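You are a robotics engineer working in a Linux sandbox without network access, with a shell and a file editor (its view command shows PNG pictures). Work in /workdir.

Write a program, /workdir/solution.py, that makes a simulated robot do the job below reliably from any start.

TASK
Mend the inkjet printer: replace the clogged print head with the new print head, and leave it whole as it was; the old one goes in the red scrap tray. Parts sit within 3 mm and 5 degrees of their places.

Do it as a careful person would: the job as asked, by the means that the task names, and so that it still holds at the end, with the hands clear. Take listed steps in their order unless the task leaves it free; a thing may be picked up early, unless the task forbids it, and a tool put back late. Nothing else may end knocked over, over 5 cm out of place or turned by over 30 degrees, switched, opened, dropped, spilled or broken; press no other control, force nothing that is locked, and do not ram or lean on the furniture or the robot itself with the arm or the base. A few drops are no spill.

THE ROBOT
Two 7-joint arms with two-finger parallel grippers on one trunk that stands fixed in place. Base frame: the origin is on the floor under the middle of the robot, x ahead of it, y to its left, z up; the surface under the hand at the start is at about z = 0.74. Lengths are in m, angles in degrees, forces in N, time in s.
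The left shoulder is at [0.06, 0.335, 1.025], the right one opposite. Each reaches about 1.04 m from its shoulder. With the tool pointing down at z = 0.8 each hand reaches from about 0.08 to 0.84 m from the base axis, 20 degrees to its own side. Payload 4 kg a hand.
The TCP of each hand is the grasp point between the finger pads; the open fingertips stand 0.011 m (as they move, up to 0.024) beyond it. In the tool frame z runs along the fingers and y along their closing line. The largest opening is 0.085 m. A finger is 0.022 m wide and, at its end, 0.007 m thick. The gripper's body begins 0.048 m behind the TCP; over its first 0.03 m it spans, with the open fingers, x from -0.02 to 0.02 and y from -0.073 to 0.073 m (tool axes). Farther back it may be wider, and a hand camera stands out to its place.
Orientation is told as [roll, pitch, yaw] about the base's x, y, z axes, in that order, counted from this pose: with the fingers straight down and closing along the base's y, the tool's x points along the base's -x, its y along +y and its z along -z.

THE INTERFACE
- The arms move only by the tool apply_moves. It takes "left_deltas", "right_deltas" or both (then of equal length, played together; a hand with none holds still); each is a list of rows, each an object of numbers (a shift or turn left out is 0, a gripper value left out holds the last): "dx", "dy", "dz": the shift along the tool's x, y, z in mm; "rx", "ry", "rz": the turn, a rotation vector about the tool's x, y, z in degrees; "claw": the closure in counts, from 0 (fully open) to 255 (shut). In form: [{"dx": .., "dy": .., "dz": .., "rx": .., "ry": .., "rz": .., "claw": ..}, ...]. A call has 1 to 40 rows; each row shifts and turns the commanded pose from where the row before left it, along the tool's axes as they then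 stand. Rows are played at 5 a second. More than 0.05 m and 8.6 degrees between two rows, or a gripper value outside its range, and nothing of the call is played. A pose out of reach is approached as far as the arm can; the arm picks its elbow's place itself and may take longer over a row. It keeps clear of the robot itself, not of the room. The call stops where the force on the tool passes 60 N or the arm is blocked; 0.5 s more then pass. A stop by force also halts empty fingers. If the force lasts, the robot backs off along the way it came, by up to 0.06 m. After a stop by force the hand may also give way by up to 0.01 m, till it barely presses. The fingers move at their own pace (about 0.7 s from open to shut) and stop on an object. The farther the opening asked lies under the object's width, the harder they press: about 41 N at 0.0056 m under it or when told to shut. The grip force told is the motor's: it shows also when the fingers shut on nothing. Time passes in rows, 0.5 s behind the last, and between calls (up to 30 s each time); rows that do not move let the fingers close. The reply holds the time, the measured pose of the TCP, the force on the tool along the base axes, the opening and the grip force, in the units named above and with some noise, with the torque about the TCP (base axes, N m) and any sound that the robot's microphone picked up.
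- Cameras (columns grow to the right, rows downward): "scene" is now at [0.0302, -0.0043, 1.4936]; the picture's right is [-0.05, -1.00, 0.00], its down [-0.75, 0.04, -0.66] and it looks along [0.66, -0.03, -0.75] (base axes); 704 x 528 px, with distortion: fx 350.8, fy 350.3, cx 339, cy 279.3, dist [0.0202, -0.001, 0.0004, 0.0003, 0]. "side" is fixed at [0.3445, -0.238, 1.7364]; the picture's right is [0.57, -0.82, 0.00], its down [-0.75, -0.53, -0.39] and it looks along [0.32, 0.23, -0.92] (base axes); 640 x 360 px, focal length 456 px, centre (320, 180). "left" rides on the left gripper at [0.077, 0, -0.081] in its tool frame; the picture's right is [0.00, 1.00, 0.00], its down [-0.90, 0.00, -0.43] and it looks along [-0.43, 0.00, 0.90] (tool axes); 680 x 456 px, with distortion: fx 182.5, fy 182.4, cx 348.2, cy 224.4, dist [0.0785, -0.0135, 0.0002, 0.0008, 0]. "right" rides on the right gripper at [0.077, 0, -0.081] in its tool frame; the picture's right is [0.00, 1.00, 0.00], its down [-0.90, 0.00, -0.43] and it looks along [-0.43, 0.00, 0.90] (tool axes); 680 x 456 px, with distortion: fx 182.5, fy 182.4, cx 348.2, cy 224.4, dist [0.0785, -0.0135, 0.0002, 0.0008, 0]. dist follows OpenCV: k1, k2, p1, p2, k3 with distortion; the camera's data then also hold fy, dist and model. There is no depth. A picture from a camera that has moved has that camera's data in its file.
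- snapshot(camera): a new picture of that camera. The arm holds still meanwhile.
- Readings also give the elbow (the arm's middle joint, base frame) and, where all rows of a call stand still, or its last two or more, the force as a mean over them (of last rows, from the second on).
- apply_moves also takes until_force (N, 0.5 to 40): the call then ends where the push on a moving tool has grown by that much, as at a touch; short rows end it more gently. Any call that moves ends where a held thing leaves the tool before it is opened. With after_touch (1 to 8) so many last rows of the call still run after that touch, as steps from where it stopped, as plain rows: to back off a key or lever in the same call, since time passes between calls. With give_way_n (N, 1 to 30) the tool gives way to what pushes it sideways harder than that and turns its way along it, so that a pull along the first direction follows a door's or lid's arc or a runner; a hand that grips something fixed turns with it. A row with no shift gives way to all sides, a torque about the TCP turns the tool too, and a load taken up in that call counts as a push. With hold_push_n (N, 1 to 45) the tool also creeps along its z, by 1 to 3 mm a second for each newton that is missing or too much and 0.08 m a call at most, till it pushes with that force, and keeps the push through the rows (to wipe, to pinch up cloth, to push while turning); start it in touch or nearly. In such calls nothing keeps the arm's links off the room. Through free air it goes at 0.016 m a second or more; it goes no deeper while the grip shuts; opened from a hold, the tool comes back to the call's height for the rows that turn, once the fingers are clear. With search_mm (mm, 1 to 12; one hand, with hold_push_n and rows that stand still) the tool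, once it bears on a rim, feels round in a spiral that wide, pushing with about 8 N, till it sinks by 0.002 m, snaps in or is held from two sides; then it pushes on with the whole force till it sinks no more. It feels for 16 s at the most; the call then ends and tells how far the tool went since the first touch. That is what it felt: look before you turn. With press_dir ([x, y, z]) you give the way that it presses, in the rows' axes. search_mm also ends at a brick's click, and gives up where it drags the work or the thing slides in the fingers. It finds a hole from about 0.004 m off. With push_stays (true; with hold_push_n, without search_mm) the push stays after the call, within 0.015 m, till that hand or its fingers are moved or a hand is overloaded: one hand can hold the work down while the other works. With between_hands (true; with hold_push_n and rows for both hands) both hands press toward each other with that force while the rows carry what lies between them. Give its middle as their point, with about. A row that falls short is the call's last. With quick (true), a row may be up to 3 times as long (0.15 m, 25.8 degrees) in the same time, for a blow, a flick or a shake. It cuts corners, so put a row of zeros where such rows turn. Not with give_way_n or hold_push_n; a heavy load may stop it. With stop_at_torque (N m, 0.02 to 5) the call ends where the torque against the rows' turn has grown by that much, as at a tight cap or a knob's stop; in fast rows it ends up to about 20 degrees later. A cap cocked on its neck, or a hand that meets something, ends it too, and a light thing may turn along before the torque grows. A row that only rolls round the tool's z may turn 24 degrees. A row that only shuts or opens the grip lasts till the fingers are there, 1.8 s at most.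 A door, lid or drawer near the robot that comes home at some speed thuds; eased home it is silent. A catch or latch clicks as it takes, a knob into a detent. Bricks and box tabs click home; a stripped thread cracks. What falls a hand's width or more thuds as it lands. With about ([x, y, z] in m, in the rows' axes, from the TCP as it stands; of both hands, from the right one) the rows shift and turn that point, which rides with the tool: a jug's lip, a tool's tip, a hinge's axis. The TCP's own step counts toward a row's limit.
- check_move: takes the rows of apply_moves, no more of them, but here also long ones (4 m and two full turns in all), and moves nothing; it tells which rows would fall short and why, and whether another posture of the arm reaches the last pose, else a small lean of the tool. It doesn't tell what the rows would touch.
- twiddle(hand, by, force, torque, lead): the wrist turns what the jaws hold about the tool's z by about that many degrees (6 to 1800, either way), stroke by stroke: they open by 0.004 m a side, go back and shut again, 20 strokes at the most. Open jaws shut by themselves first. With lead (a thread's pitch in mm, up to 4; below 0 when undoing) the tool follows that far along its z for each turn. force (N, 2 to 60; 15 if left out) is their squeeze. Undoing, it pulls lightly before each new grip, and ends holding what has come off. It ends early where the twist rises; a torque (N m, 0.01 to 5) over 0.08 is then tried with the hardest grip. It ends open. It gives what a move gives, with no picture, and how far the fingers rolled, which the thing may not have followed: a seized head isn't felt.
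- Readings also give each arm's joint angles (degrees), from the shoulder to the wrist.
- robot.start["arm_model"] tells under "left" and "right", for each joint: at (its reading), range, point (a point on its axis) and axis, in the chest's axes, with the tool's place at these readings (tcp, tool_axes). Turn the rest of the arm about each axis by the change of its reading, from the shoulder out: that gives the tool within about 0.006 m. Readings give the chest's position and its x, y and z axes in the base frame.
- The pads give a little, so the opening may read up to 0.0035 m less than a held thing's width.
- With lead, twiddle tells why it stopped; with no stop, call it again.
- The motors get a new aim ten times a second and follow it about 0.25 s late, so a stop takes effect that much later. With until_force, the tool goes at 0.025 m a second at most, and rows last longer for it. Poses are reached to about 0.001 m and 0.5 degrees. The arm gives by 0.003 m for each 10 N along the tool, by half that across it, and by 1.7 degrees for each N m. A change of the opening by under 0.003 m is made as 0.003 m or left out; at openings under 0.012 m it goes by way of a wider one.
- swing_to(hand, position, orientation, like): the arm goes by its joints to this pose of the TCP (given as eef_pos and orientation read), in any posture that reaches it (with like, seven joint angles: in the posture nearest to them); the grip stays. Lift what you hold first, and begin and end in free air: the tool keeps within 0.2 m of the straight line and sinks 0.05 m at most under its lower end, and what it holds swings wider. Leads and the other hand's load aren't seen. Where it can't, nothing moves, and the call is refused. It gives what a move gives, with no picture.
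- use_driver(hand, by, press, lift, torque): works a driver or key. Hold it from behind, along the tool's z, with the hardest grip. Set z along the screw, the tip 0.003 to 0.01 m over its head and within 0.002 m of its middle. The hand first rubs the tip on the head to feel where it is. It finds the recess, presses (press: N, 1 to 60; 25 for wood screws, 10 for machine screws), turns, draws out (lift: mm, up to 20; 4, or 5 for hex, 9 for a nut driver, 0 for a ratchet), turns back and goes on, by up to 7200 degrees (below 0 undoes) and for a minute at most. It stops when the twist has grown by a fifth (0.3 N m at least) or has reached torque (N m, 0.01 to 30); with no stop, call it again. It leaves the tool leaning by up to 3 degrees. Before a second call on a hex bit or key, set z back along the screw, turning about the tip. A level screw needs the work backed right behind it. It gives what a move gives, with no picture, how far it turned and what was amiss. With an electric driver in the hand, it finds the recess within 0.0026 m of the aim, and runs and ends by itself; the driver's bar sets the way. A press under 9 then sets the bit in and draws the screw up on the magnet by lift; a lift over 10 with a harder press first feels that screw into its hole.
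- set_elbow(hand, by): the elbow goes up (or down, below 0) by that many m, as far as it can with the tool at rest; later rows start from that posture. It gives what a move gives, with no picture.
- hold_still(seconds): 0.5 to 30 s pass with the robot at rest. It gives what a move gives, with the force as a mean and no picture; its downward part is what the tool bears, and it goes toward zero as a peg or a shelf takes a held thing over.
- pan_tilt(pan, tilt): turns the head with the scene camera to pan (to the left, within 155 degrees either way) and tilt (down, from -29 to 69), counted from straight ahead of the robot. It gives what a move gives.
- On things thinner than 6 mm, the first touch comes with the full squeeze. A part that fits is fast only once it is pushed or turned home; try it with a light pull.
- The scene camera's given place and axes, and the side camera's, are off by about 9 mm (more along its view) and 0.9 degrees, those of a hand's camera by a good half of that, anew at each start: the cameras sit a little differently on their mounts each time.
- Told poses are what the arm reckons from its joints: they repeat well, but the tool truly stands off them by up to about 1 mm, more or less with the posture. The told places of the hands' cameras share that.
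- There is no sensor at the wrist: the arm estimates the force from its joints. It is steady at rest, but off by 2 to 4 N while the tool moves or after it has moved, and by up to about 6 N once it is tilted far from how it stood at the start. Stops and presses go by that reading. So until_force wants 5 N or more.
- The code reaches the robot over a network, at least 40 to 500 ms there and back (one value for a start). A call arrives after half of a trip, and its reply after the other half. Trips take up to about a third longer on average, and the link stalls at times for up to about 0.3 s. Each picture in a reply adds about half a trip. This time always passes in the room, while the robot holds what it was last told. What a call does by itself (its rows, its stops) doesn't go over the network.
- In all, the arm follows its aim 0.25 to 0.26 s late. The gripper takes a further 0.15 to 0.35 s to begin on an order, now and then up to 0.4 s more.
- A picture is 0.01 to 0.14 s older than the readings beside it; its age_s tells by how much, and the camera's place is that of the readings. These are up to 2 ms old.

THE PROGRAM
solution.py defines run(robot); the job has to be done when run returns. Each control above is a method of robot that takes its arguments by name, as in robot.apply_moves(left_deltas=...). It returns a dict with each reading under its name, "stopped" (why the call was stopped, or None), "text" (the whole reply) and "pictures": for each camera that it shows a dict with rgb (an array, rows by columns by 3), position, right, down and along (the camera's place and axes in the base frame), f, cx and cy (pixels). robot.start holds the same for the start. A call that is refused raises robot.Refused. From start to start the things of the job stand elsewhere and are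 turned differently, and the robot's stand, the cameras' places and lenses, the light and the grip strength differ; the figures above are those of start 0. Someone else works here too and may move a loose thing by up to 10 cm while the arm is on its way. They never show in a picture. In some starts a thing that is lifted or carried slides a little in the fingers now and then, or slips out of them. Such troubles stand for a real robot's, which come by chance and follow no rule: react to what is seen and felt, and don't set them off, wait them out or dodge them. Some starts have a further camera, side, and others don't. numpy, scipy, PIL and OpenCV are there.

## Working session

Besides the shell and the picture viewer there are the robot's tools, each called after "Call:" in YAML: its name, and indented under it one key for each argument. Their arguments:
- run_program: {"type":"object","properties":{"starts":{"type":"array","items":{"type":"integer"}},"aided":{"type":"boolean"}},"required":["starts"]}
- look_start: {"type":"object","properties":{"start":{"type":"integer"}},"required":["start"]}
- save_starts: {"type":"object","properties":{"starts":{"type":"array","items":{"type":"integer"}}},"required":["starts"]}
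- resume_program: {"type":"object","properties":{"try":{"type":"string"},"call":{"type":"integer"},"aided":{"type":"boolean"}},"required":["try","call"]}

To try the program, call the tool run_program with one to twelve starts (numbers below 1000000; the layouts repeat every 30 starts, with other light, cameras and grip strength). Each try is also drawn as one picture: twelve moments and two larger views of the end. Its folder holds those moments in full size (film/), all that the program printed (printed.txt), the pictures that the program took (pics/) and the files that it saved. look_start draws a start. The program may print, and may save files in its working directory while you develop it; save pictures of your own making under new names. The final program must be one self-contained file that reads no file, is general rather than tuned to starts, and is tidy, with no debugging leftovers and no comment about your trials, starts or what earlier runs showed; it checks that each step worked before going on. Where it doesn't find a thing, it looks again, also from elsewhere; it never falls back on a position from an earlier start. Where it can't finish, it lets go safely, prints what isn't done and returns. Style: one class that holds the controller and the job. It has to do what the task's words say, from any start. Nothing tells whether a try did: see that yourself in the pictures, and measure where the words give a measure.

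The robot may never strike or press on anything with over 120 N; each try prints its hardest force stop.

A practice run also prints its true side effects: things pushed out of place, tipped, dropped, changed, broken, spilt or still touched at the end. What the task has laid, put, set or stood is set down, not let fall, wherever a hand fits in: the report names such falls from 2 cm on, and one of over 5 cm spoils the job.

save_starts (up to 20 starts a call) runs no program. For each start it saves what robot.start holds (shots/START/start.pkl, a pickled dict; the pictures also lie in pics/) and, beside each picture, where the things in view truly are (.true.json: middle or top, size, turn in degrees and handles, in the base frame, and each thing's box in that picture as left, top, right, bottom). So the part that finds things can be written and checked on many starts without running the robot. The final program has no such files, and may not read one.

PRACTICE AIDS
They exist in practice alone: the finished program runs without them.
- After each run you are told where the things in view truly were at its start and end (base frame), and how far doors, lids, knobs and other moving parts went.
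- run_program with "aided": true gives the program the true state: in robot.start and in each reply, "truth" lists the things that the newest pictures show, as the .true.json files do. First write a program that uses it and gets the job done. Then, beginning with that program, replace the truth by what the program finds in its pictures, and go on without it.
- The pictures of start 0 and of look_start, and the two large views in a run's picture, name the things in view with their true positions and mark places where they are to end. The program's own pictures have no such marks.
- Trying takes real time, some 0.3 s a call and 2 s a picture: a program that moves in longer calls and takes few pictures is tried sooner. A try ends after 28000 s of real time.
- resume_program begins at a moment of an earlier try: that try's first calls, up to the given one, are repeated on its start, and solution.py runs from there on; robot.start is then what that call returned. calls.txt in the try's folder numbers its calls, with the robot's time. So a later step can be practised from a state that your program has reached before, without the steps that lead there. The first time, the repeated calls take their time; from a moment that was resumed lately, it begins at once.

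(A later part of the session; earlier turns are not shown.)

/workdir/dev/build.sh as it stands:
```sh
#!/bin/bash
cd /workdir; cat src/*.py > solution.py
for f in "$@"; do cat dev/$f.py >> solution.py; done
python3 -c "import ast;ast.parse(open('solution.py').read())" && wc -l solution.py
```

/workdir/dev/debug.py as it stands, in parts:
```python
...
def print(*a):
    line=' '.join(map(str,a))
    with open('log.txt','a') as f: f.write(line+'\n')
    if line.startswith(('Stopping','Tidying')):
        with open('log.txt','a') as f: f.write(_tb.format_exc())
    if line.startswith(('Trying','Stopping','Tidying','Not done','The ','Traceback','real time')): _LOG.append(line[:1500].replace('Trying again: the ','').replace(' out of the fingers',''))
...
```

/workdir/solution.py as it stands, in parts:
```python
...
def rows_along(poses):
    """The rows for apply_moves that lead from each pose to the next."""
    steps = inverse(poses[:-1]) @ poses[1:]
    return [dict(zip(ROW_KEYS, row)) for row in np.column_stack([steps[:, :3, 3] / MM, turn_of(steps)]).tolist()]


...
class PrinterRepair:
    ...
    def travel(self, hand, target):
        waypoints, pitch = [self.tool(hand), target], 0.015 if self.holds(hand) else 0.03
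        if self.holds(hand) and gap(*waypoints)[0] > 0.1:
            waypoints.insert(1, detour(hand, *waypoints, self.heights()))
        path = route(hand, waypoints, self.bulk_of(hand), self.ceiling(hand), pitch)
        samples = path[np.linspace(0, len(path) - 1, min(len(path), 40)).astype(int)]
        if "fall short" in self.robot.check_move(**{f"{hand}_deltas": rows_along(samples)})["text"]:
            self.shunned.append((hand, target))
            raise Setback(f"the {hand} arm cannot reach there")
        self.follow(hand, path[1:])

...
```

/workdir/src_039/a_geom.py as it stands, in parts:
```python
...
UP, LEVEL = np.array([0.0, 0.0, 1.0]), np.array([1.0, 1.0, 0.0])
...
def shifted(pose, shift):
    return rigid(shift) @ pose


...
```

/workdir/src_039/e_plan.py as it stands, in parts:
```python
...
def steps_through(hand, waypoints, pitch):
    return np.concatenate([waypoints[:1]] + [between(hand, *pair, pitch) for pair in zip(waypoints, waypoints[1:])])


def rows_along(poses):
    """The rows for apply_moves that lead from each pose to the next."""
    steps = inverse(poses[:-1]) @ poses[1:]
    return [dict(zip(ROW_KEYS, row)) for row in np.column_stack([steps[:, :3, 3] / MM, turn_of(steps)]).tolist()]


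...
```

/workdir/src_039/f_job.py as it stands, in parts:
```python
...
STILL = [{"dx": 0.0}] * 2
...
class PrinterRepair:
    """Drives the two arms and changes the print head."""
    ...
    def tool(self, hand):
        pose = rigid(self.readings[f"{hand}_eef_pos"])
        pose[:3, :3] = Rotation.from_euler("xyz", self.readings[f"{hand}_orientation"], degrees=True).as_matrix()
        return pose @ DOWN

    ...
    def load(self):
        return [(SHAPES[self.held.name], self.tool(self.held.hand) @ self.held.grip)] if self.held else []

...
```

View /workdir/pics/v28.png

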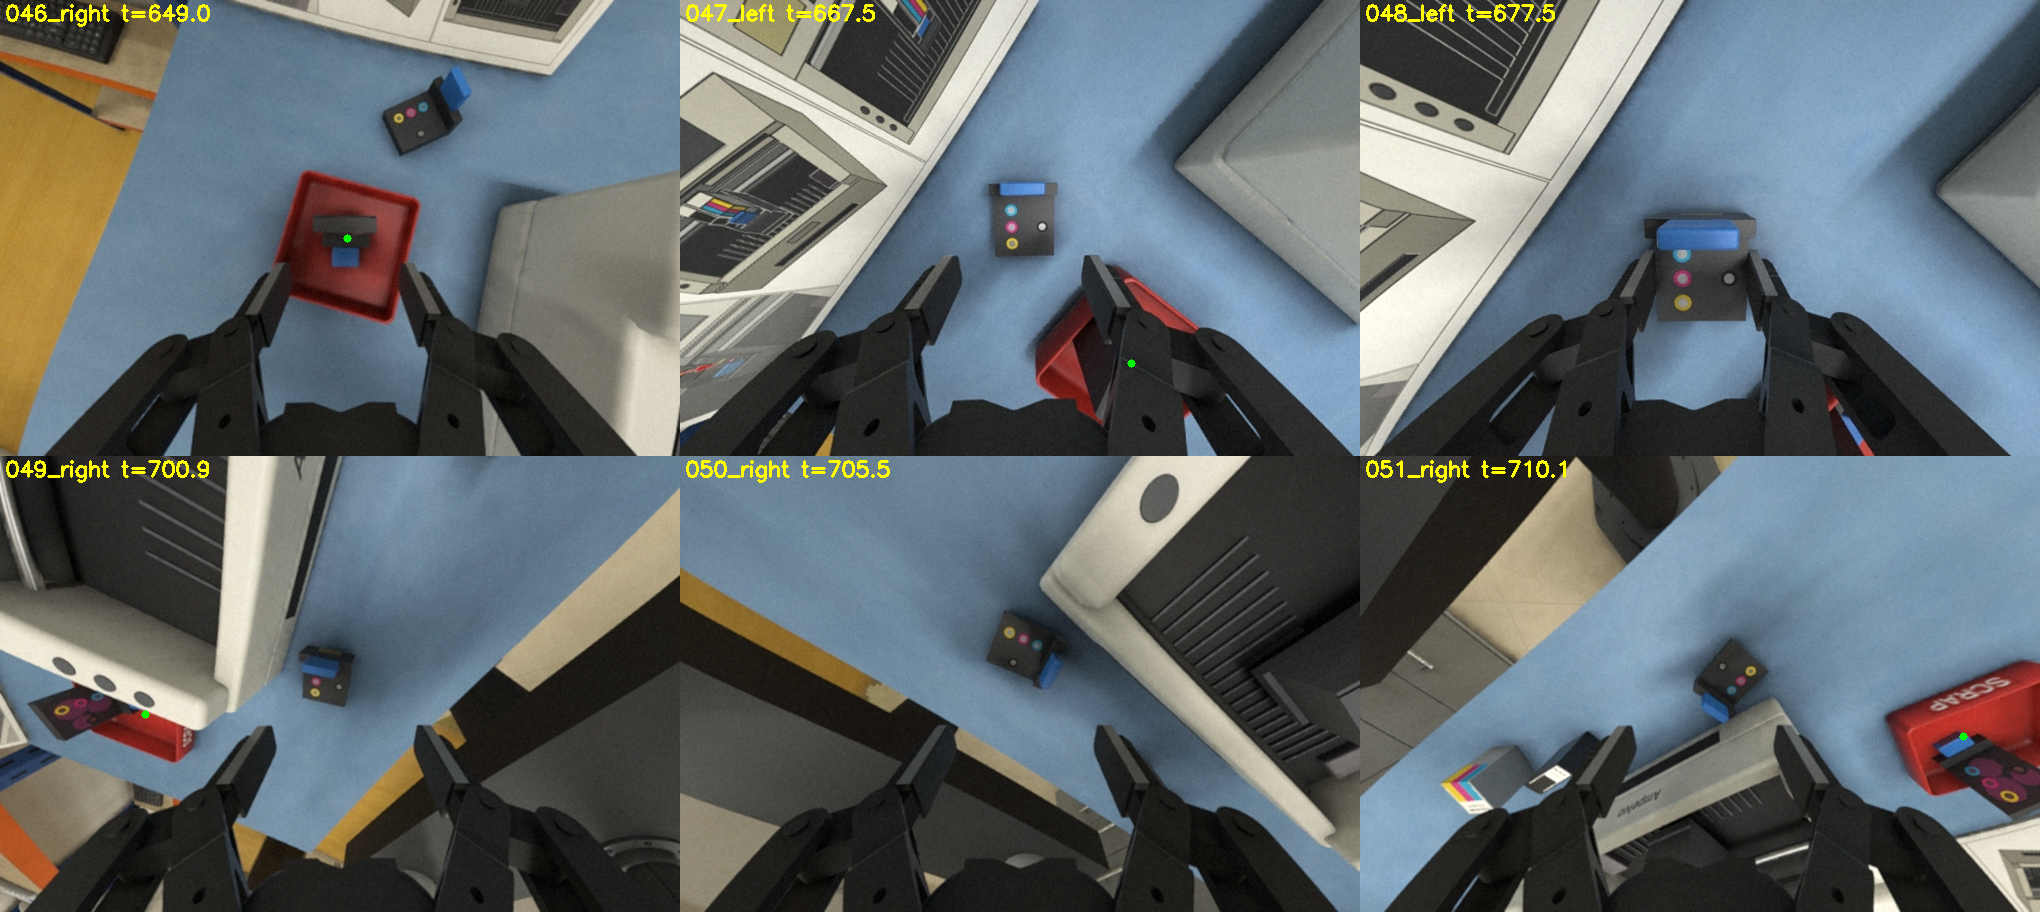

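```bash
cd /workdir; dev/build.sh; md5sum solution.py; awk 'length>120' solution.py; grep -c "_Debug\|pickle\|TESTDROP" solution.py
```

```text
1581 solution.py
cac9736af0df4269598069800f5e85ec  solution.py
0
```

Call:
run_program:
  starts: [74,75,76,77,78,79,80,81,82,83]

```text
start 74: the program ran to its end; ended at 707 s after 318 calls; force stops 0; side effects: none; picture: runs/040_start74/film.png
truly, at the start (base frame, m): new print head middle [0.714, 0.136, 0.765], turned -43.0 degrees; black ink cartridge middle [0.621, -0.124, 0.85], turned -90.0 degrees; colour ink cartridge middle [0.621, -0.151, 0.85], turned -90.0 degrees; clogged print head middle [0.616, -0.14, 0.835], turned -90.0 degrees; scrap tray top [0.57, 0.155, 0.744], turned -90.0 degrees; red scrap tray middle [0.57, 0.155, 0.755], turned -90.0 degrees; inkjet printer middle [0.64, -0.14, 0.802], turned -90.0 degrees; leaflet middle [0.9, 0.175, 0.873], turned -91.0 degrees
truly, at the end (base frame, m): new print head middle [0.617, -0.142, 0.835], turned -92.0 degrees; black ink cartridge middle [0.622, -0.126, 0.85], turned -91.0 degrees; colour ink cartridge middle [0.622, -0.153, 0.85], turned -91.0 degrees; clogged print head middle [0.569, 0.158, 0.769], turned -30.0 degrees; scrap tray top [0.57, 0.155, 0.744], turned -90.0 degrees; key cap middle [0.523, -0.561, 0.746], turned -116.0 degrees; key cap middle [0.527, -0.613, 0.746], turned -79.0 degrees; key cap middle [0.582, -0.562, 0.746], turned -125.0 degrees; key cap middle [0.578, -0.615, 0.746], turned -107.0 degrees; key cap middle [0.633, -0.562, 0.746], turned -59.0 degrees; key cap middle [0.632, -0.616, 0.746], turned -59.0 degrees
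Trying again: the new head is not where it was.
The new head and both cartridges are seated, and the old head lies in the tray.

start 75: the program ran to its end; ended at 632 s after 302 calls; force stops 0; side effects: none; picture: runs/040_start75/film.png
truly, at the start (base frame, m): new print head middle [0.693, 0.048, 0.765], turned -101.0 degrees; black ink cartridge middle [0.621, -0.174, 0.85], turned -90.0 degrees; colour ink cartridge middle [0.621, -0.201, 0.85], turned -90.0 degrees; clogged print head middle [0.616, -0.19, 0.835], turned -90.0 degrees; scrap tray top [0.57, 0.105, 0.744], turned -90.0 degrees; red scrap tray middle [0.57, 0.105, 0.755], turned -90.0 degrees; inkjet printer middle [0.64, -0.19, 0.802], turned -90.0 degrees; key cap middle [0.523, -0.612, 0.746], turned -116.0 degrees; key cap middle [0.582, -0.612, 0.746], turned -125.0 degrees; key cap middle [0.632, -0.612, 0.746], turned -59.0 degrees; key cap middle [0.527, -0.663, 0.746], turned -79.0 degrees; key cap middle [0.578, -0.665, 0.746], turned -107.0 degrees; key cap middle [0.632, -0.667, 0.746], turned -59.0 degrees
truly, at the end (base frame, m): new print head middle [0.615, -0.191, 0.835], turned -91.0 degrees; black ink cartridge middle [0.621, -0.175, 0.85], turned -91.0 degrees; colour ink cartridge middle [0.62, -0.202, 0.85], turned -91.0 degrees; clogged print head middle [0.568, 0.106, 0.769], turned 15.0 degrees; scrap tray top [0.57, 0.105, 0.744], turned -90.0 degrees; key cap middle [0.523, -0.612, 0.746], turned -116.0 degrees; key cap middle [0.527, -0.663, 0.746], turned -79.0 degrees; key cap middle [0.582, -0.612, 0.746], turned -125.0 degrees; key cap middle [0.578, -0.665, 0.746], turned -107.0 degrees; key cap middle [0.632, -0.612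, 0.746], turned -59.0 degrees; key cap middle [0.632, -0.667, 0.746], turned -59.0 degrees
The new head and both cartridges are seated, and the old head lies in the tray.

start 76: the program ran to its end; ended at 672 s after 310 calls; force stops 0; side effects: none; picture: runs/040_start76/film.png
truly, at the start (base frame, m): new print head middle [0.755, 0.139, 0.765], turned 19.0 degrees; black ink cartridge middle [0.671, -0.124, 0.85], turned -90.0 degrees; colour ink cartridge middle [0.671, -0.151, 0.85], turned -90.0 degrees; clogged print head middle [0.666, -0.14, 0.835], turned -90.0 degrees; scrap tray top [0.62, 0.155, 0.744], turned -90.0 degrees; red scrap tray middle [0.62, 0.155, 0.755], turned -90.0 degrees; inkjet printer middle [0.69, -0.14, 0.802], turned -90.0 degrees
truly, at the end (base frame, m): new print head middle [0.667, -0.143, 0.835], turned -91.0 degrees; black ink cartridge middle [0.673, -0.127, 0.85], turned -91.0 degrees; colour ink cartridge middle [0.672, -0.155, 0.85], turned -90.0 degrees; clogged print head middle [0.617, 0.154, 0.769], turned 1.0 degrees; scrap tray top [0.62, 0.155, 0.744], turned -90.0 degrees; key cap middle [0.573, -0.562, 0.746], turned -116.0 degrees; key cap middle [0.577, -0.613, 0.746], turned -79.0 degrees; key cap middle [0.632, -0.562, 0.746], turned -125.0 degrees; key cap middle [0.628, -0.615, 0.746], turned -107.0 degrees
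The new head and both cartridges are seated, and the old head lies in the tray.

start 77: the program ran to its end; ended at 735 s after 293 calls; force stops 0; side effects: none; picture: runs/040_start77/film.png
truly, at the start (base frame, m): new print head middle [0.759, 0.03, 0.765], turned -129.0 degrees; black ink cartridge middle [0.671, -0.224, 0.85], turned -90.0 degrees; colour ink cartridge middle [0.671, -0.251, 0.85], turned -90.0 degrees; clogged print head middle [0.666, -0.24, 0.835], turned -90.0 degrees; scrap tray top [0.62, 0.055, 0.744], turned -90.0 degrees; red scrap tray middle [0.62, 0.055, 0.755], turned -90.0 degrees; inkjet printer middle [0.69, -0.24, 0.802], turned -90.0 degrees
truly, at the end (base frame, m): new print head middle [0.667, -0.241, 0.835], turned -90.0 degrees; black ink cartridge middle [0.673, -0.225, 0.85], turned -90.0 degrees; colour ink cartridge middle [0.673, -0.252, 0.85], turned -90.0 degrees; clogged print head middle [0.618, 0.055, 0.769], turned -15.0 degrees; scrap tray top [0.62, 0.055, 0.744], turned -90.0 degrees; key cap middle [0.573, -0.661, 0.746], turned -116.0 degrees; key cap middle [0.577, -0.713, 0.746], turned -79.0 degrees; key cap middle [0.632, -0.662, 0.746], turned -125.0 degrees
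The new head and both cartridges are seated, and the old head lies in the tray.

start 78: the program ran to its end; ended at 1519 s after 503 calls; force stops 0; side effects: head new on the floor; picture: runs/040_start78/film.png
truly, at the start (base frame, m): new print head middle [0.782, 0.251, 0.765], turned -100.0 degrees; black ink cartridge middle [0.671, -0.024, 0.85], turned -90.0 degrees; colour ink cartridge middle [0.671, -0.051, 0.85], turned -90.0 degrees; clogged print head middle [0.666, -0.04, 0.835], turned -90.0 degrees; scrap tray top [0.62, 0.255, 0.744], turned -90.0 degrees; inkjet printer middle [0.69, -0.04, 0.802], turned -90.0 degrees; red scrap tray middle [0.62, 0.255, 0.755], turned -90.0 degrees
truly, at the end (base frame, m): new print head middle [-0.277, 0.919, 0.026], turned -7.0 degrees; black ink cartridge middle [0.359, -0.141, 0.766], turned 45.0 degrees; colour ink cartridge middle [0.377, -0.234, 0.766], turned -18.0 degrees; clogged print head middle [0.62, 0.256, 0.769], turned -165.0 degrees; scrap tray top [0.62, 0.255, 0.744], turned -90.0 degrees; key cap middle [0.577, -0.513, 0.746], turned -79.0 degrees; key cap middle [0.573, -0.461, 0.746], turned -116.0 degrees; key cap middle [0.628, -0.515, 0.746], turned -107.0 degrees; key cap middle [0.632, -0.462, 0.746], turned -125.0 degrees
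Trying again: the colour cartridge slipped out of the fingers.
Trying again: the new head slipped out of the fingers.
Stopping: the new head is not to be found. Not done: new head to the printer, black cartridge to the printer, colour cartridge to the printer.

start 79: the program ran to its end; ended at 787 s after 327 calls; force stops 0; side effects: none; picture: runs/040_start79/film.png
truly, at the start (base frame, m): new print head middle [0.749, 0.148, 0.765], turned 179.0 degrees; black ink cartridge middle [0.621, -0.074, 0.85], turned -90.0 degrees; colour ink cartridge middle [0.621, -0.101, 0.85], turned -90.0 degrees; clogged print head middle [0.616, -0.09, 0.835], turned -90.0 degrees; scrap tray top [0.616, 0.229, 0.744], turned 28.0 degrees; inkjet printer middle [0.64, -0.09, 0.802], turned -90.0 degrees; red scrap tray middle [0.616, 0.229, 0.755], turned 28.0 degrees; key cap middle [0.523, -0.512, 0.746], turned -116.0 degrees
truly, at the end (base frame, m): new print head middle [0.613, -0.097, 0.835], turned -93.0 degrees; black ink cartridge middle [0.619, -0.081, 0.85], turned -92.0 degrees; colour ink cartridge middle [0.618, -0.109, 0.85], turned -93.0 degrees; clogged print head middle [0.617, 0.229, 0.769], turned 148.0 degrees; scrap tray top [0.616, 0.229, 0.744], turned 28.0 degrees; key cap middle [0.523, -0.512, 0.746], turned -116.0 degrees; key cap middle [0.527, -0.563, 0.746], turned -79.0 degrees; key cap middle [0.578, -0.565, 0.746], turned -107.0 degrees; key cap middle [0.582, -0.512, 0.746], turned -125.0 degrees; key cap middle [0.632, -0.512, 0.746], turned -59.0 degrees; key cap middle [0.632, -0.567, 0.746], turned -59.0 degrees
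Trying again: the old head slipped out of the fingers.
The new head and both cartridges are seated, and the old head lies in the tray.

start 80: the program ran to its end; ended at 746 s after 321 calls; force stops 0; side effects: none; picture: runs/040_start80/film.png
truly, at the start (base frame, m): new print head middle [0.739, 0.169, 0.765], turned -116.0 degrees; black ink cartridge middle [0.621, -0.174, 0.85], turned -90.0 degrees; colour ink cartridge middle [0.621, -0.201, 0.85], turned -90.0 degrees; clogged print head middle [0.616, -0.19, 0.835], turned -90.0 degrees; scrap tray top [0.57, 0.105, 0.744], turned -90.0 degrees; red scrap tray middle [0.57, 0.105, 0.755], turned -90.0 degrees; inkjet printer middle [0.64, -0.19, 0.802], turned -90.0 degrees; leaflet middle [0.902, 0.116, 0.873], turned -88.0 degrees
truly, at the end (base frame, m): new print head middle [0.618, -0.191, 0.835], turned -91.0 degrees; black ink cartridge middle [0.624, -0.175, 0.85], turned -91.0 degrees; colour ink cartridge middle [0.623, -0.203, 0.85], turned -91.0 degrees; clogged print head middle [0.589, 0.081, 0.769], turned -1.0 degrees; scrap tray top [0.57, 0.105, 0.744], turned -90.0 degrees; key cap middle [0.523, -0.612, 0.746], turned -116.0 degrees; key cap middle [0.527, -0.663, 0.746], turned -79.0 degrees; key cap middle [0.582, -0.612, 0.746], turned -125.0 degrees; key cap middle [0.578, -0.665, 0.746], turned -107.0 degrees; key cap middle [0.632, -0.612, 0.746], turned -59.0 degrees; key cap middle [0.632, -0.667, 0.746], turned -59.0 degrees
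The new head and both cartridges are seated, and the old head lies in the tray.

start 81: the program ran to its end; ended at 714 s after 311 calls; force stops 0; side effects: none; picture: runs/040_start81/film.png
truly, at the start (base frame, m): new print head middle [0.734, 0.182, 0.765], turned -33.0 degrees; black ink cartridge middle [0.621, -0.074, 0.85], turned -90.0 degrees; colour ink cartridge middle [0.621, -0.101, 0.85], turned -90.0 degrees; clogged print head middle [0.616, -0.09, 0.835], turned -90.0 degrees; scrap tray top [0.57, 0.205, 0.744], turned -90.0 degrees; inkjet printer middle [0.64, -0.09, 0.802], turned -90.0 degrees; red scrap tray middle [0.57, 0.205, 0.755], turned -90.0 degrees
truly, at the end (base frame, m): new print head middle [0.617, -0.094, 0.835], turned -92.0 degrees; black ink cartridge middle [0.622, -0.078, 0.85], turned -92.0 degrees; colour ink cartridge middle [0.621, -0.105, 0.85], turned -91.0 degrees; clogged print head middle [0.57, 0.207, 0.769], turned 179.0 degrees; scrap tray top [0.57, 0.205, 0.744], turned -90.0 degrees; key cap middle [0.523, -0.511, 0.746], turned -116.0 degrees; key cap middle [0.527, -0.563, 0.746], turned -79.0 degrees; key cap middle [0.578, -0.565, 0.746], turned -107.0 degrees; key cap middle [0.582, -0.512, 0.746], turned -125.0 degrees; key cap middle [0.633, -0.512, 0.746], turned -59.0 degrees; key cap middle [0.632, -0.566, 0.746], turned -59.0 degrees
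The new head and both cartridges are seated, and the old head lies in the tray.

start 82: the program ran to its end; ended at 716 s after 320 calls; force stops 0; side effects: none; picture: runs/040_start82/film.png
truly, at the start (base frame, m): new print head middle [0.76, 0.155, 0.765], turned 84.0 degrees; black ink cartridge middle [0.671, -0.124, 0.85], turned -90.0 degrees; colour ink cartridge middle [0.671, -0.151, 0.85], turned -90.0 degrees; clogged print head middle [0.666, -0.14, 0.835], turned -90.0 degrees; scrap tray top [0.62, 0.155, 0.744], turned -90.0 degrees; inkjet printer middle [0.69, -0.14, 0.802], turned -90.0 degrees; red scrap tray middle [0.62, 0.155, 0.755], turned -90.0 degrees
truly, at the end (base frame, m): new print head middle [0.669, -0.144, 0.835], turned -91.0 degrees; black ink cartridge middle [0.674, -0.128, 0.85], turned -91.0 degrees; colour ink cartridge middle [0.673, -0.155, 0.85], turned -91.0 degrees; clogged print head middle [0.621, 0.155, 0.769], turned 1.0 degrees; scrap tray top [0.62, 0.155, 0.744], turned -90.0 degrees; key cap middle [0.573, -0.561, 0.746], turned -116.0 degrees; key cap middle [0.577, -0.613, 0.746], turned -79.0 degrees; key cap middle [0.632, -0.562, 0.746], turned -125.0 degrees; key cap middle [0.628, -0.615, 0.746], turned -107.0 degrees
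The new head and both cartridges are seated, and the old head lies in the tray.

start 83: the program ran to its end; ended at 858 s after 355 calls; force stops 0; side effects: none; picture: runs/040_start83/film.png
truly, at the start (base frame, m): new print head middle [0.767, 0.137, 0.765], turned -53.0 degrees; black ink cartridge middle [0.671, -0.124, 0.85], turned -90.0 degrees; colour ink cartridge middle [0.671, -0.151, 0.85], turned -90.0 degrees; clogged print head middle [0.666, -0.14, 0.835], turned -90.0 degrees; scrap tray top [0.62, 0.155, 0.744], turned -90.0 degrees; red scrap tray middle [0.62, 0.155, 0.755], turned -90.0 degrees; inkjet printer middle [0.69, -0.14, 0.802], turned -90.0 degrees
truly, at the end (base frame, m): new print head middle [0.667, -0.144, 0.835], turned -92.0 degrees; black ink cartridge middle [0.673, -0.128, 0.85], turned -93.0 degrees; colour ink cartridge middle [0.672, -0.156, 0.85], turned -92.0 degrees; clogged print head middle [0.616, 0.153, 0.769], turned 1.0 degrees; scrap tray top [0.62, 0.155, 0.744], turned -90.0 degrees; key cap middle [0.573, -0.562, 0.746], turned -116.0 degrees; key cap middle [0.577, -0.613, 0.746], turned -79.0 degrees; key cap middle [0.632, -0.562, 0.746], turned -125.0 degrees; key cap middle [0.628, -0.615, 0.746], turned -107.0 degrees
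Trying again: the new head slipped out of the fingers.
Trying again: the new head slipped out of the fingers.
The new head and both cartridges are seated, and the old head lies in the tray.
```

```bash
cd /workdir; cp solution.py dev/solution_040.py; sed -n 150,290p runs/040_start78/calls.txt | awk '{printf "%s:%s:%s ", $1,$2,$4} END{print ""}' | sed 's/apply_moves/mv/g; s/check_move/chk/g'; ls runs/040_start78/pics | grep png | tr '\n' ' '
```

```text
150:384.4:mv 151:385.7:mv 152:387.1:mv 153:388.4:mv 154:391.0:mv 155:391.4:chk 156:395.2:mv 157:398.9:mv 158:401.1:mv 159:403.4:chk 160:410.1:mv 161:410.4:snapshot 162:412.9:mv 163:415.2:mv 164:416.5:mv 165:417.9:mv 166:420.0:mv 167:420.3:snapshot 168:423.7:chk 169:428.7:mv 170:430.2:mv 171:430.7:chk 172:436.3:mv 173:436.5:snapshot 174:439.4:mv 175:440.8:mv 176:445.5:mv 177:446.9:mv 178:447.1:snapshot 179:450.6:chk 180:459.3:mv 181:461.5:mv 182:461.7:snapshot 183:465.0:mv 184:467.8:mv 185:469.1:mv 186:470.7:mv 187:472.8:mv 188:473.1:snapshot 189:477.6:mv 190:478.1:chk 191:480.8:mv 192:481.1:snapshot 193:483.7:mv 194:485.0:mv 195:489.8:mv 196:491.8:mv 197:492.1:snapshot 198:495.6:chk 199:504.4:mv 200:507.0:mv 201:507.6:chk 202:513.1:mv 203:515.1:mv 204:515.7:chk 205:520.6:mv 206:520.9:snapshot 207:521.5:chk 208:525.9:mv 209:526.1:snapshot 210:526.7:chk 211:531.0:mv 212:531.3:snapshot 213:553.3:mv 214:553.9:chk 215:561.3:mv 216:561.5:snapshot 217:562.1:chk 218:566.5:mv 219:566.8:snapshot 220:567.3:chk 221:571.7:mv 222:571.9:snapshot 223:595.5:chk 224:601.3:mv 225:601.6:snapshot 226:607.3:mv 227:608.0:chk 228:612.5:mv 229:612.8:snapshot 230:613.4:chk 231:617.7:mv 232:618.0:snapshot 233:618.6:chk 234:622.9:mv 235:623.2:snapshot 236:648.0:mv 237:648.6:chk 238:655.4:mv 239:655.6:snapshot 240:656.2:chk 241:660.5:mv 242:660.8:snapshot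 243:661.4:chk 244:665.7:mv 245:666.0:snapshot 246:689.8:mv 247:690.5:chk 248:697.0:mv 249:697.3:snapshot 250:697.9:chk 251:702.2:mv 252:702.5:snapshot 253:703.1:chk 254:707.5:mv 255:707.7:snapshot 256:728.1:mv 257:728.7:chk 258:736.1:mv 259:736.4:snapshot 260:736.9:chk 261:741.3:mv 262:741.5:snapshot 263:742.1:chk 264:746.5:mv 265:746.7:snapshot 266:767.9:mv 267:768.5:chk 268:775.9:mv 269:776.1:snapshot 270:776.7:chk 271:781.1:mv 272:781.3:snapshot 273:781.9:chk 274:786.2:mv 275:786.5:snapshot 276:806.7:chk 277:812.5:mv 278:814.2:mv 279:814.8:chk 280:820.8:mv 281:821.0:snapshot 282:821.5:chk 283:825.9:mv 284:826.2:snapshot 285:826.7:chk 286:831.1:mv 287:831.3:snapshot 288:851.1:chk 289:855.3:mv 290:858.8:swing_to 
000_left.png 000_right.png 000_scene.png 000_side.png 006_scene.png 011_right.png 015_right.png 019_right.png 024_scene.png 030_left.png 034_left.png 038_left.png 060_right.png 064_right.png 067_right.png 071_scene.png 076_right.png 082_right.png 112_right.png 115_right.png 118_right.png 123_right.png 128_right.png 151_right.png 158_right.png 162_right.png 170_right.png 195_right.png 202_right.png 209_left.png 214_left.png 219_left.png 225_left.png 229_left.png 235_left.png 245_right.png 248_right.png 251_right.png 256_right.png 259_right.png 262_right.png 266_scene.png 270_right.png 273_right.png 276_right.png 281_right.png 284_right.png 287_right.png 292_right.png 295_right.png 298_right.png 303_right.png 306_right.png 309_right.png 314_right.png 317_right.png 320_right.png 327_left.png 330_left.png 333_left.png 341_right.png 344_right.png 347_right.png 352_right.png 355_right.png 358_right.png 364_left.png 368_left.png 371_left.png 377_right.png 380_right.png 383_right.png 388_right.png 391_right.png 394_right.png 400_left.png 404_left.png 407_left.png 413_right.png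 416_right.png 419_right.png 426_left.png 429_left.png 432_left.png 439_right.png 442_right.png 446_right.png 452_left.png 455_left.png 458_left.png 465_right.png 468_right.png 471_right.png 475_right.png 478_right.png 481_right.png 488_left.png 491_left.png 494_left.png 510_right.png 514_right.png 517_right.png 531_right.png 534_right.png 537_right.png 552_right.png 555_right.png 558_right.png 
```

View /workdir/runs/040_start78/film.png

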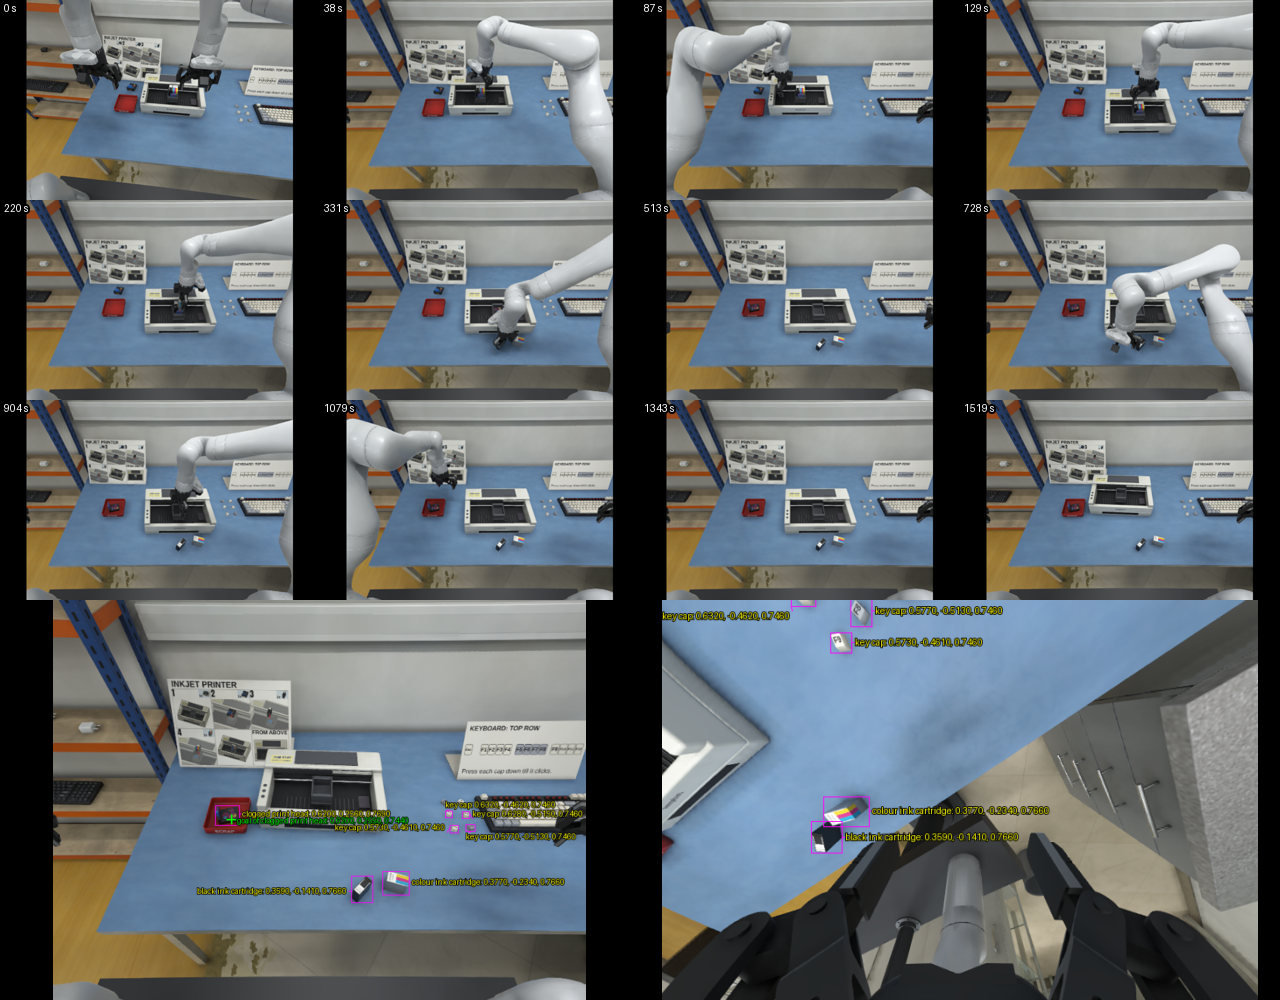

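```bash
cd /workdir; python3 - <<'EOF'
import cv2,json,numpy as np
d='runs/040_start78/pics/'; ims=[]
for t in ['214_left','219_left','225_left','229_left','235_left','245_right','248_right','251_right','256_right']:
    im=cv2.imread(d+t+'.png'); j=json.load(open(d+t+'.json')); print(t,{k:np.round(j[k],3).tolist() for k in('position','along') if k in j})
    cv2.putText(im,t,(5,20),0,0.7,(0,255,255),2); ims.append(im)
cv2.imwrite('pics/v78.png',np.vstack([np.hstack(ims[k:k+3]) for k in(0,3,6)]))
EOF
```

```text
214_left {'position': [0.384, -0.118, 0.878], 'along': [0.002, 0.429, -0.903]}
219_left {'position': [0.687, 0.302, 0.904], 'along': [-0.42, -0.113, -0.901]}
225_left {'position': [0.687, 0.304, 0.947], 'along': [-0.419, -0.113, -0.901]}
229_left {'position': [0.785, 0.25, 0.933], 'along': [-0.174, 0.026, -0.984]}
235_left {'position': [0.803, 0.247, 0.875], 'along': [-0.175, 0.037, -0.984]}
245_right {'position': [0.394, -0.111, 0.943], 'along': [-0.213, 0.378, -0.901]}
248_right {'position': [0.411, 0.01, 0.944], 'along': [-0.306, -0.301, -0.903]}
251_right {'position': [0.29, -0.005, 0.943], 'along': [0.372, -0.217, -0.902]}
256_right {'position': [0.503, -0.205, 1.014], 'along': [-0.084, 0.423, -0.902]}
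```

View /workdir/pics/v78.png

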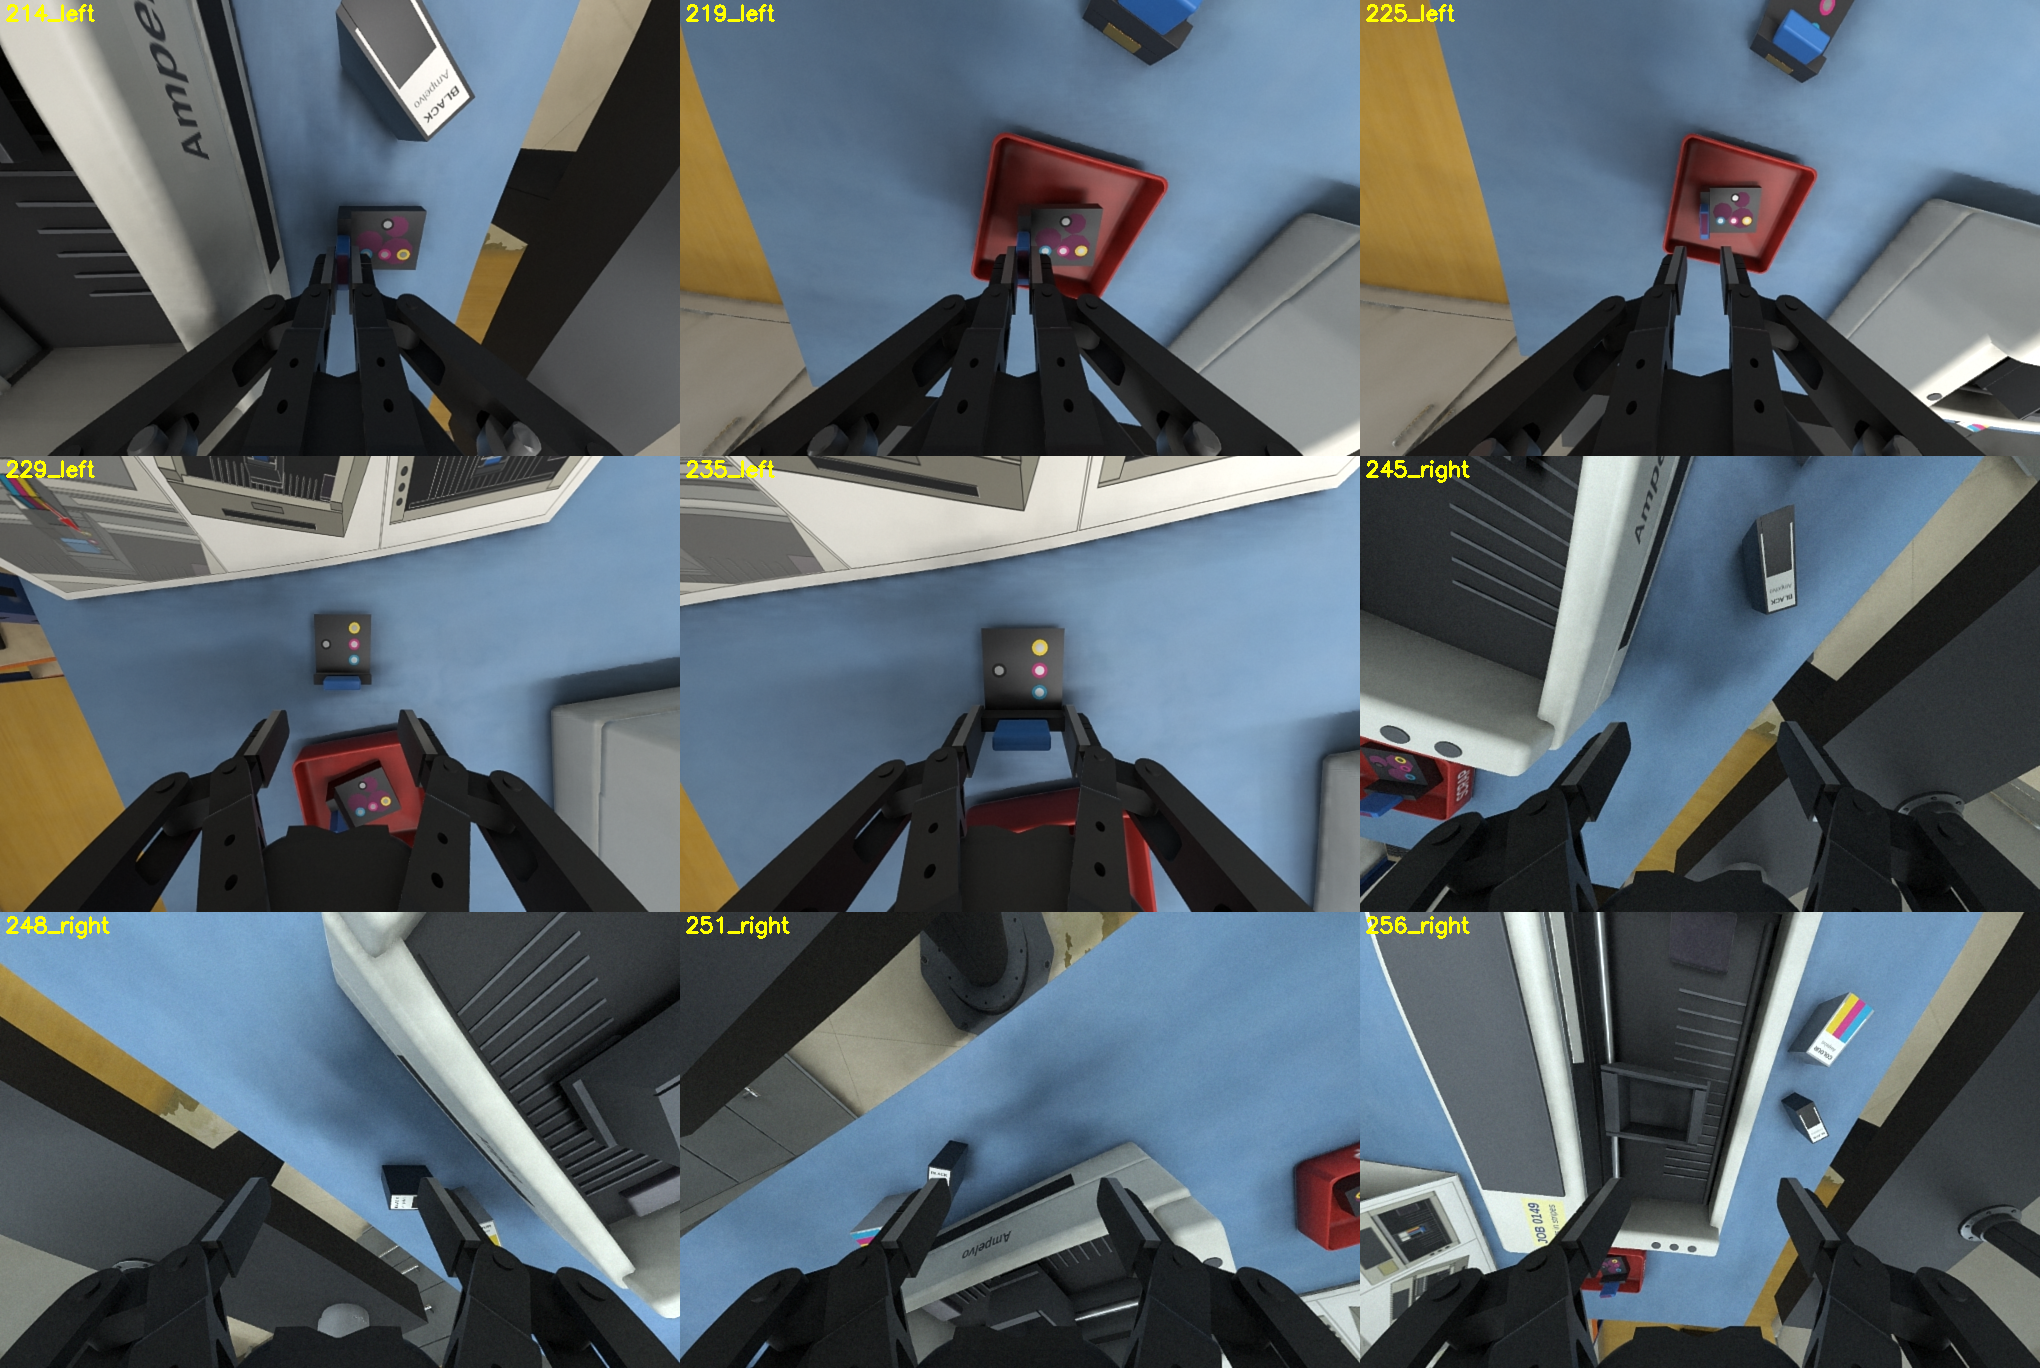

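```bash
cd /workdir; cat > dev/cont.py <<'EOF'


def run(robot):
    s=robot.start
    _bi.print(s['text'][:900])
    for cam in ("left","scene"):
        r=robot.snapshot(camera=cam)
        _bi.print(cam,r['t'],r['left_gripper_width'],r.get('heard'),[(o['name'],o.get('centre'),o.get('tilt')) for o in r.get('truth',[]) if 'new' in o['name']])
    r=robot.hold_still(seconds=2); _bi.print(r['t'],r['left_gripper_width'],r['left_force'],r.get('heard'))
    r=robot.snapshot(camera="left")
    _bi.print([(o['name'],o.get('centre'),o.get('tilt')) for o in r.get('truth',[]) if 'new' in o['name']])
EOF
dev/build.sh debug cont
```

```text
1686 solution.py
```

Call:
resume_program:
  try: "040_start78"
  call: 200
  aided: true

```text
start 78: the program crashed; ended at 507 s after 1 calls; force stops 0; side effects: inkjet was pushed out of place; head new is still touched; picture: runs/041_start78/film.png
truly, at the start (base frame, m): new print head middle [0.782, 0.251, 0.765], turned -100.0 degrees; black ink cartridge middle [0.671, -0.024, 0.85], turned -90.0 degrees; colour ink cartridge middle [0.671, -0.051, 0.85], turned -90.0 degrees; clogged print head middle [0.666, -0.04, 0.835], turned -90.0 degrees; scrap tray top [0.62, 0.255, 0.744], turned -90.0 degrees; inkjet printer middle [0.69, -0.04, 0.802], turned -90.0 degrees; red scrap tray middle [0.62, 0.255, 0.755], turned -90.0 degrees
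truly, at the end (base frame, m): new print head middle [0.356, -0.042, 0.765], turned -134.0 degrees; black ink cartridge middle [0.359, -0.141, 0.766], turned 45.0 degrees; colour ink cartridge middle [0.377, -0.234, 0.766], turned -18.0 degrees; clogged print head middle [0.62, 0.256, 0.769], turned -165.0 degrees; scrap tray top [0.62, 0.255, 0.744], turned -90.0 degrees; inkjet printer middle [0.563, -0.139, 0.802], turned -90.0 degrees; key cap middle [0.577, -0.513, 0.746], turned -79.0 degrees; key cap middle [0.573, -0.461, 0.746], turned -116.0 degrees; red scrap tray middle [0.62, 0.255, 0.755], turned -90.0 degrees; key cap middle [0.628, -0.515, 0.746], turned -107.0 degrees; key cap middle [0.632, -0.462, 0.746], turned -125.0 degrees
t: 507.0
left_eef_pos: [0.3346, -0.0212, 0.7913]
left_orientation: [-0.2, 15.1, 135.0]
left_force: [1.0, -0.5, 0.3]
left_mean force: [1.21, -0.4, 0.79]
left_wrist_torque: [0.12, 0.29, 0.0]
left_gripper_width: 0.0418
left_grasp_force: 0.1
left_joint angles: [52.5, 33.7, -1.3, 121.3, 17.4, 10.6, -25.3]
left_elbow: [0.206, 0.1479, 1.3752]
right_eef_pos: [0.3176, -0.5201, 1.0206]
right_orientation: [-0.1, 0.3, 144.9]
right_force: [0.4, 0.2, -0.4]
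right_mean force: [0.46, 0.15, -0.43]
right_wrist_torque: [-0.07, -0.06, -0.06]
right_gripper_width: 0.0236
right_grasp_force: 0.2
right_joint angles: [-99.0, 14.3, -74.6, 106.3, 14.6, 70.1, -15.2]
right_elbow: [0.0351, -0.4251, 1.4341]
left joints allow a turn about the tool's z of: [250.0, -240.0]
chest position: [0.0, 0.0001, 1.0246]
chest axes: [[1.0, 0.0, 0.0], [0.0, 1.0, 0.0], [0.0, 0.0, 1.0]]
head pan, tilt: [0.0, 50.1]
stopped in row 10 (lef
Traceback (most recent call last):
  File "solution.py", line 1683, in run
    _bi.print(cam,r['t'],r['left_gripper_width'],r.get('heard'),[(o['name'],o.get('centre'),o.get('tilt')) for o in r.get('truth',[]) if 'new' in o['name']])
                  ~^^^^^
KeyError: 't'
```

```bash
cd /workdir; cat > dev/cont.py <<'EOF'


def run(robot):
    s=robot.start
    _bi.print(s['stopped'], s.get('heard'))
    def see(cam):
        r=robot.snapshot(camera=cam)
        _bi.print(cam,[(o['name'],o.get('centre'),o.get('tilt')) for o in r.get('truth',[]) if 'new' in o['name']])
    def say(r): _bi.print(r['t'],r['left_eef_pos'],r['left_gripper_width'],r['left_grasp_force'],r['left_force'],r.get('heard'),r['stopped'])
    see("left")
    say(robot.hold_still(seconds=1)); say(robot.hold_still(seconds=2)); see("left")
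    job=PrinterRepair(robot); T=job.tool("left")
    say(robot.apply_moves(left_deltas=rows_along(steps_through("left",[T,shifted(T,0.08*UP)],0.02))+STILL)); see("left")
EOF
dev/build.sh debug cont
```

```text
1688 solution.py
```

Call:
resume_program:
  try: "040_start78"
  call: 200
  aided: true

```text
start 78: the program ran to its end; ended at 515 s after 6 calls; force stops 0; side effects: inkjet was pushed out of place; head new is still touched; picture: runs/042_start78/film.png
truly, at the start (base frame, m): new print head middle [0.782, 0.251, 0.765], turned -100.0 degrees; black ink cartridge middle [0.671, -0.024, 0.85], turned -90.0 degrees; colour ink cartridge middle [0.671, -0.051, 0.85], turned -90.0 degrees; clogged print head middle [0.666, -0.04, 0.835], turned -90.0 degrees; scrap tray top [0.62, 0.255, 0.744], turned -90.0 degrees; inkjet printer middle [0.69, -0.04, 0.802], turned -90.0 degrees; red scrap tray middle [0.62, 0.255, 0.755], turned -90.0 degrees
truly, at the end (base frame, m): new print head middle [0.358, -0.043, 0.858], turned -135.0 degrees; black ink cartridge middle [0.359, -0.141, 0.766], turned 45.0 degrees; colour ink cartridge middle [0.377, -0.234, 0.766], turned -18.0 degrees; clogged print head middle [0.62, 0.256, 0.769], turned -165.0 degrees; scrap tray top [0.62, 0.255, 0.744], turned -90.0 degrees; inkjet printer middle [0.563, -0.139, 0.802], turned -90.0 degrees; key cap middle [0.577, -0.513, 0.746], turned -79.0 degrees; key cap middle [0.573, -0.461, 0.746], turned -116.0 degrees; key cap middle [0.628, -0.515, 0.746], turned -107.0 degrees; red scrap tray middle [0.62, 0.255, 0.755], turned -90.0 degrees; key cap middle [0.632, -0.462, 0.746], turned -125.0 degrees
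None None
left [('new print head', [0.358, -0.044, 0.778], 4)]
509.3 [0.3354, -0.0211, 0.791] 0.0533 37.5 [1.0, -0.4, 0.0] None None
512.1 [0.3354, -0.0211, 0.7911] 0.0533 38.2 [1.1, -0.3, 0.2] None None
left [('new print head', [0.358, -0.044, 0.778], 4)]
514.4 [0.3355, -0.0206, 0.8713] 0.0533 37.4 [2.5, 0.5, -1.2] None None
left [('new print head', [0.358, -0.043, 0.858], 4)]
```

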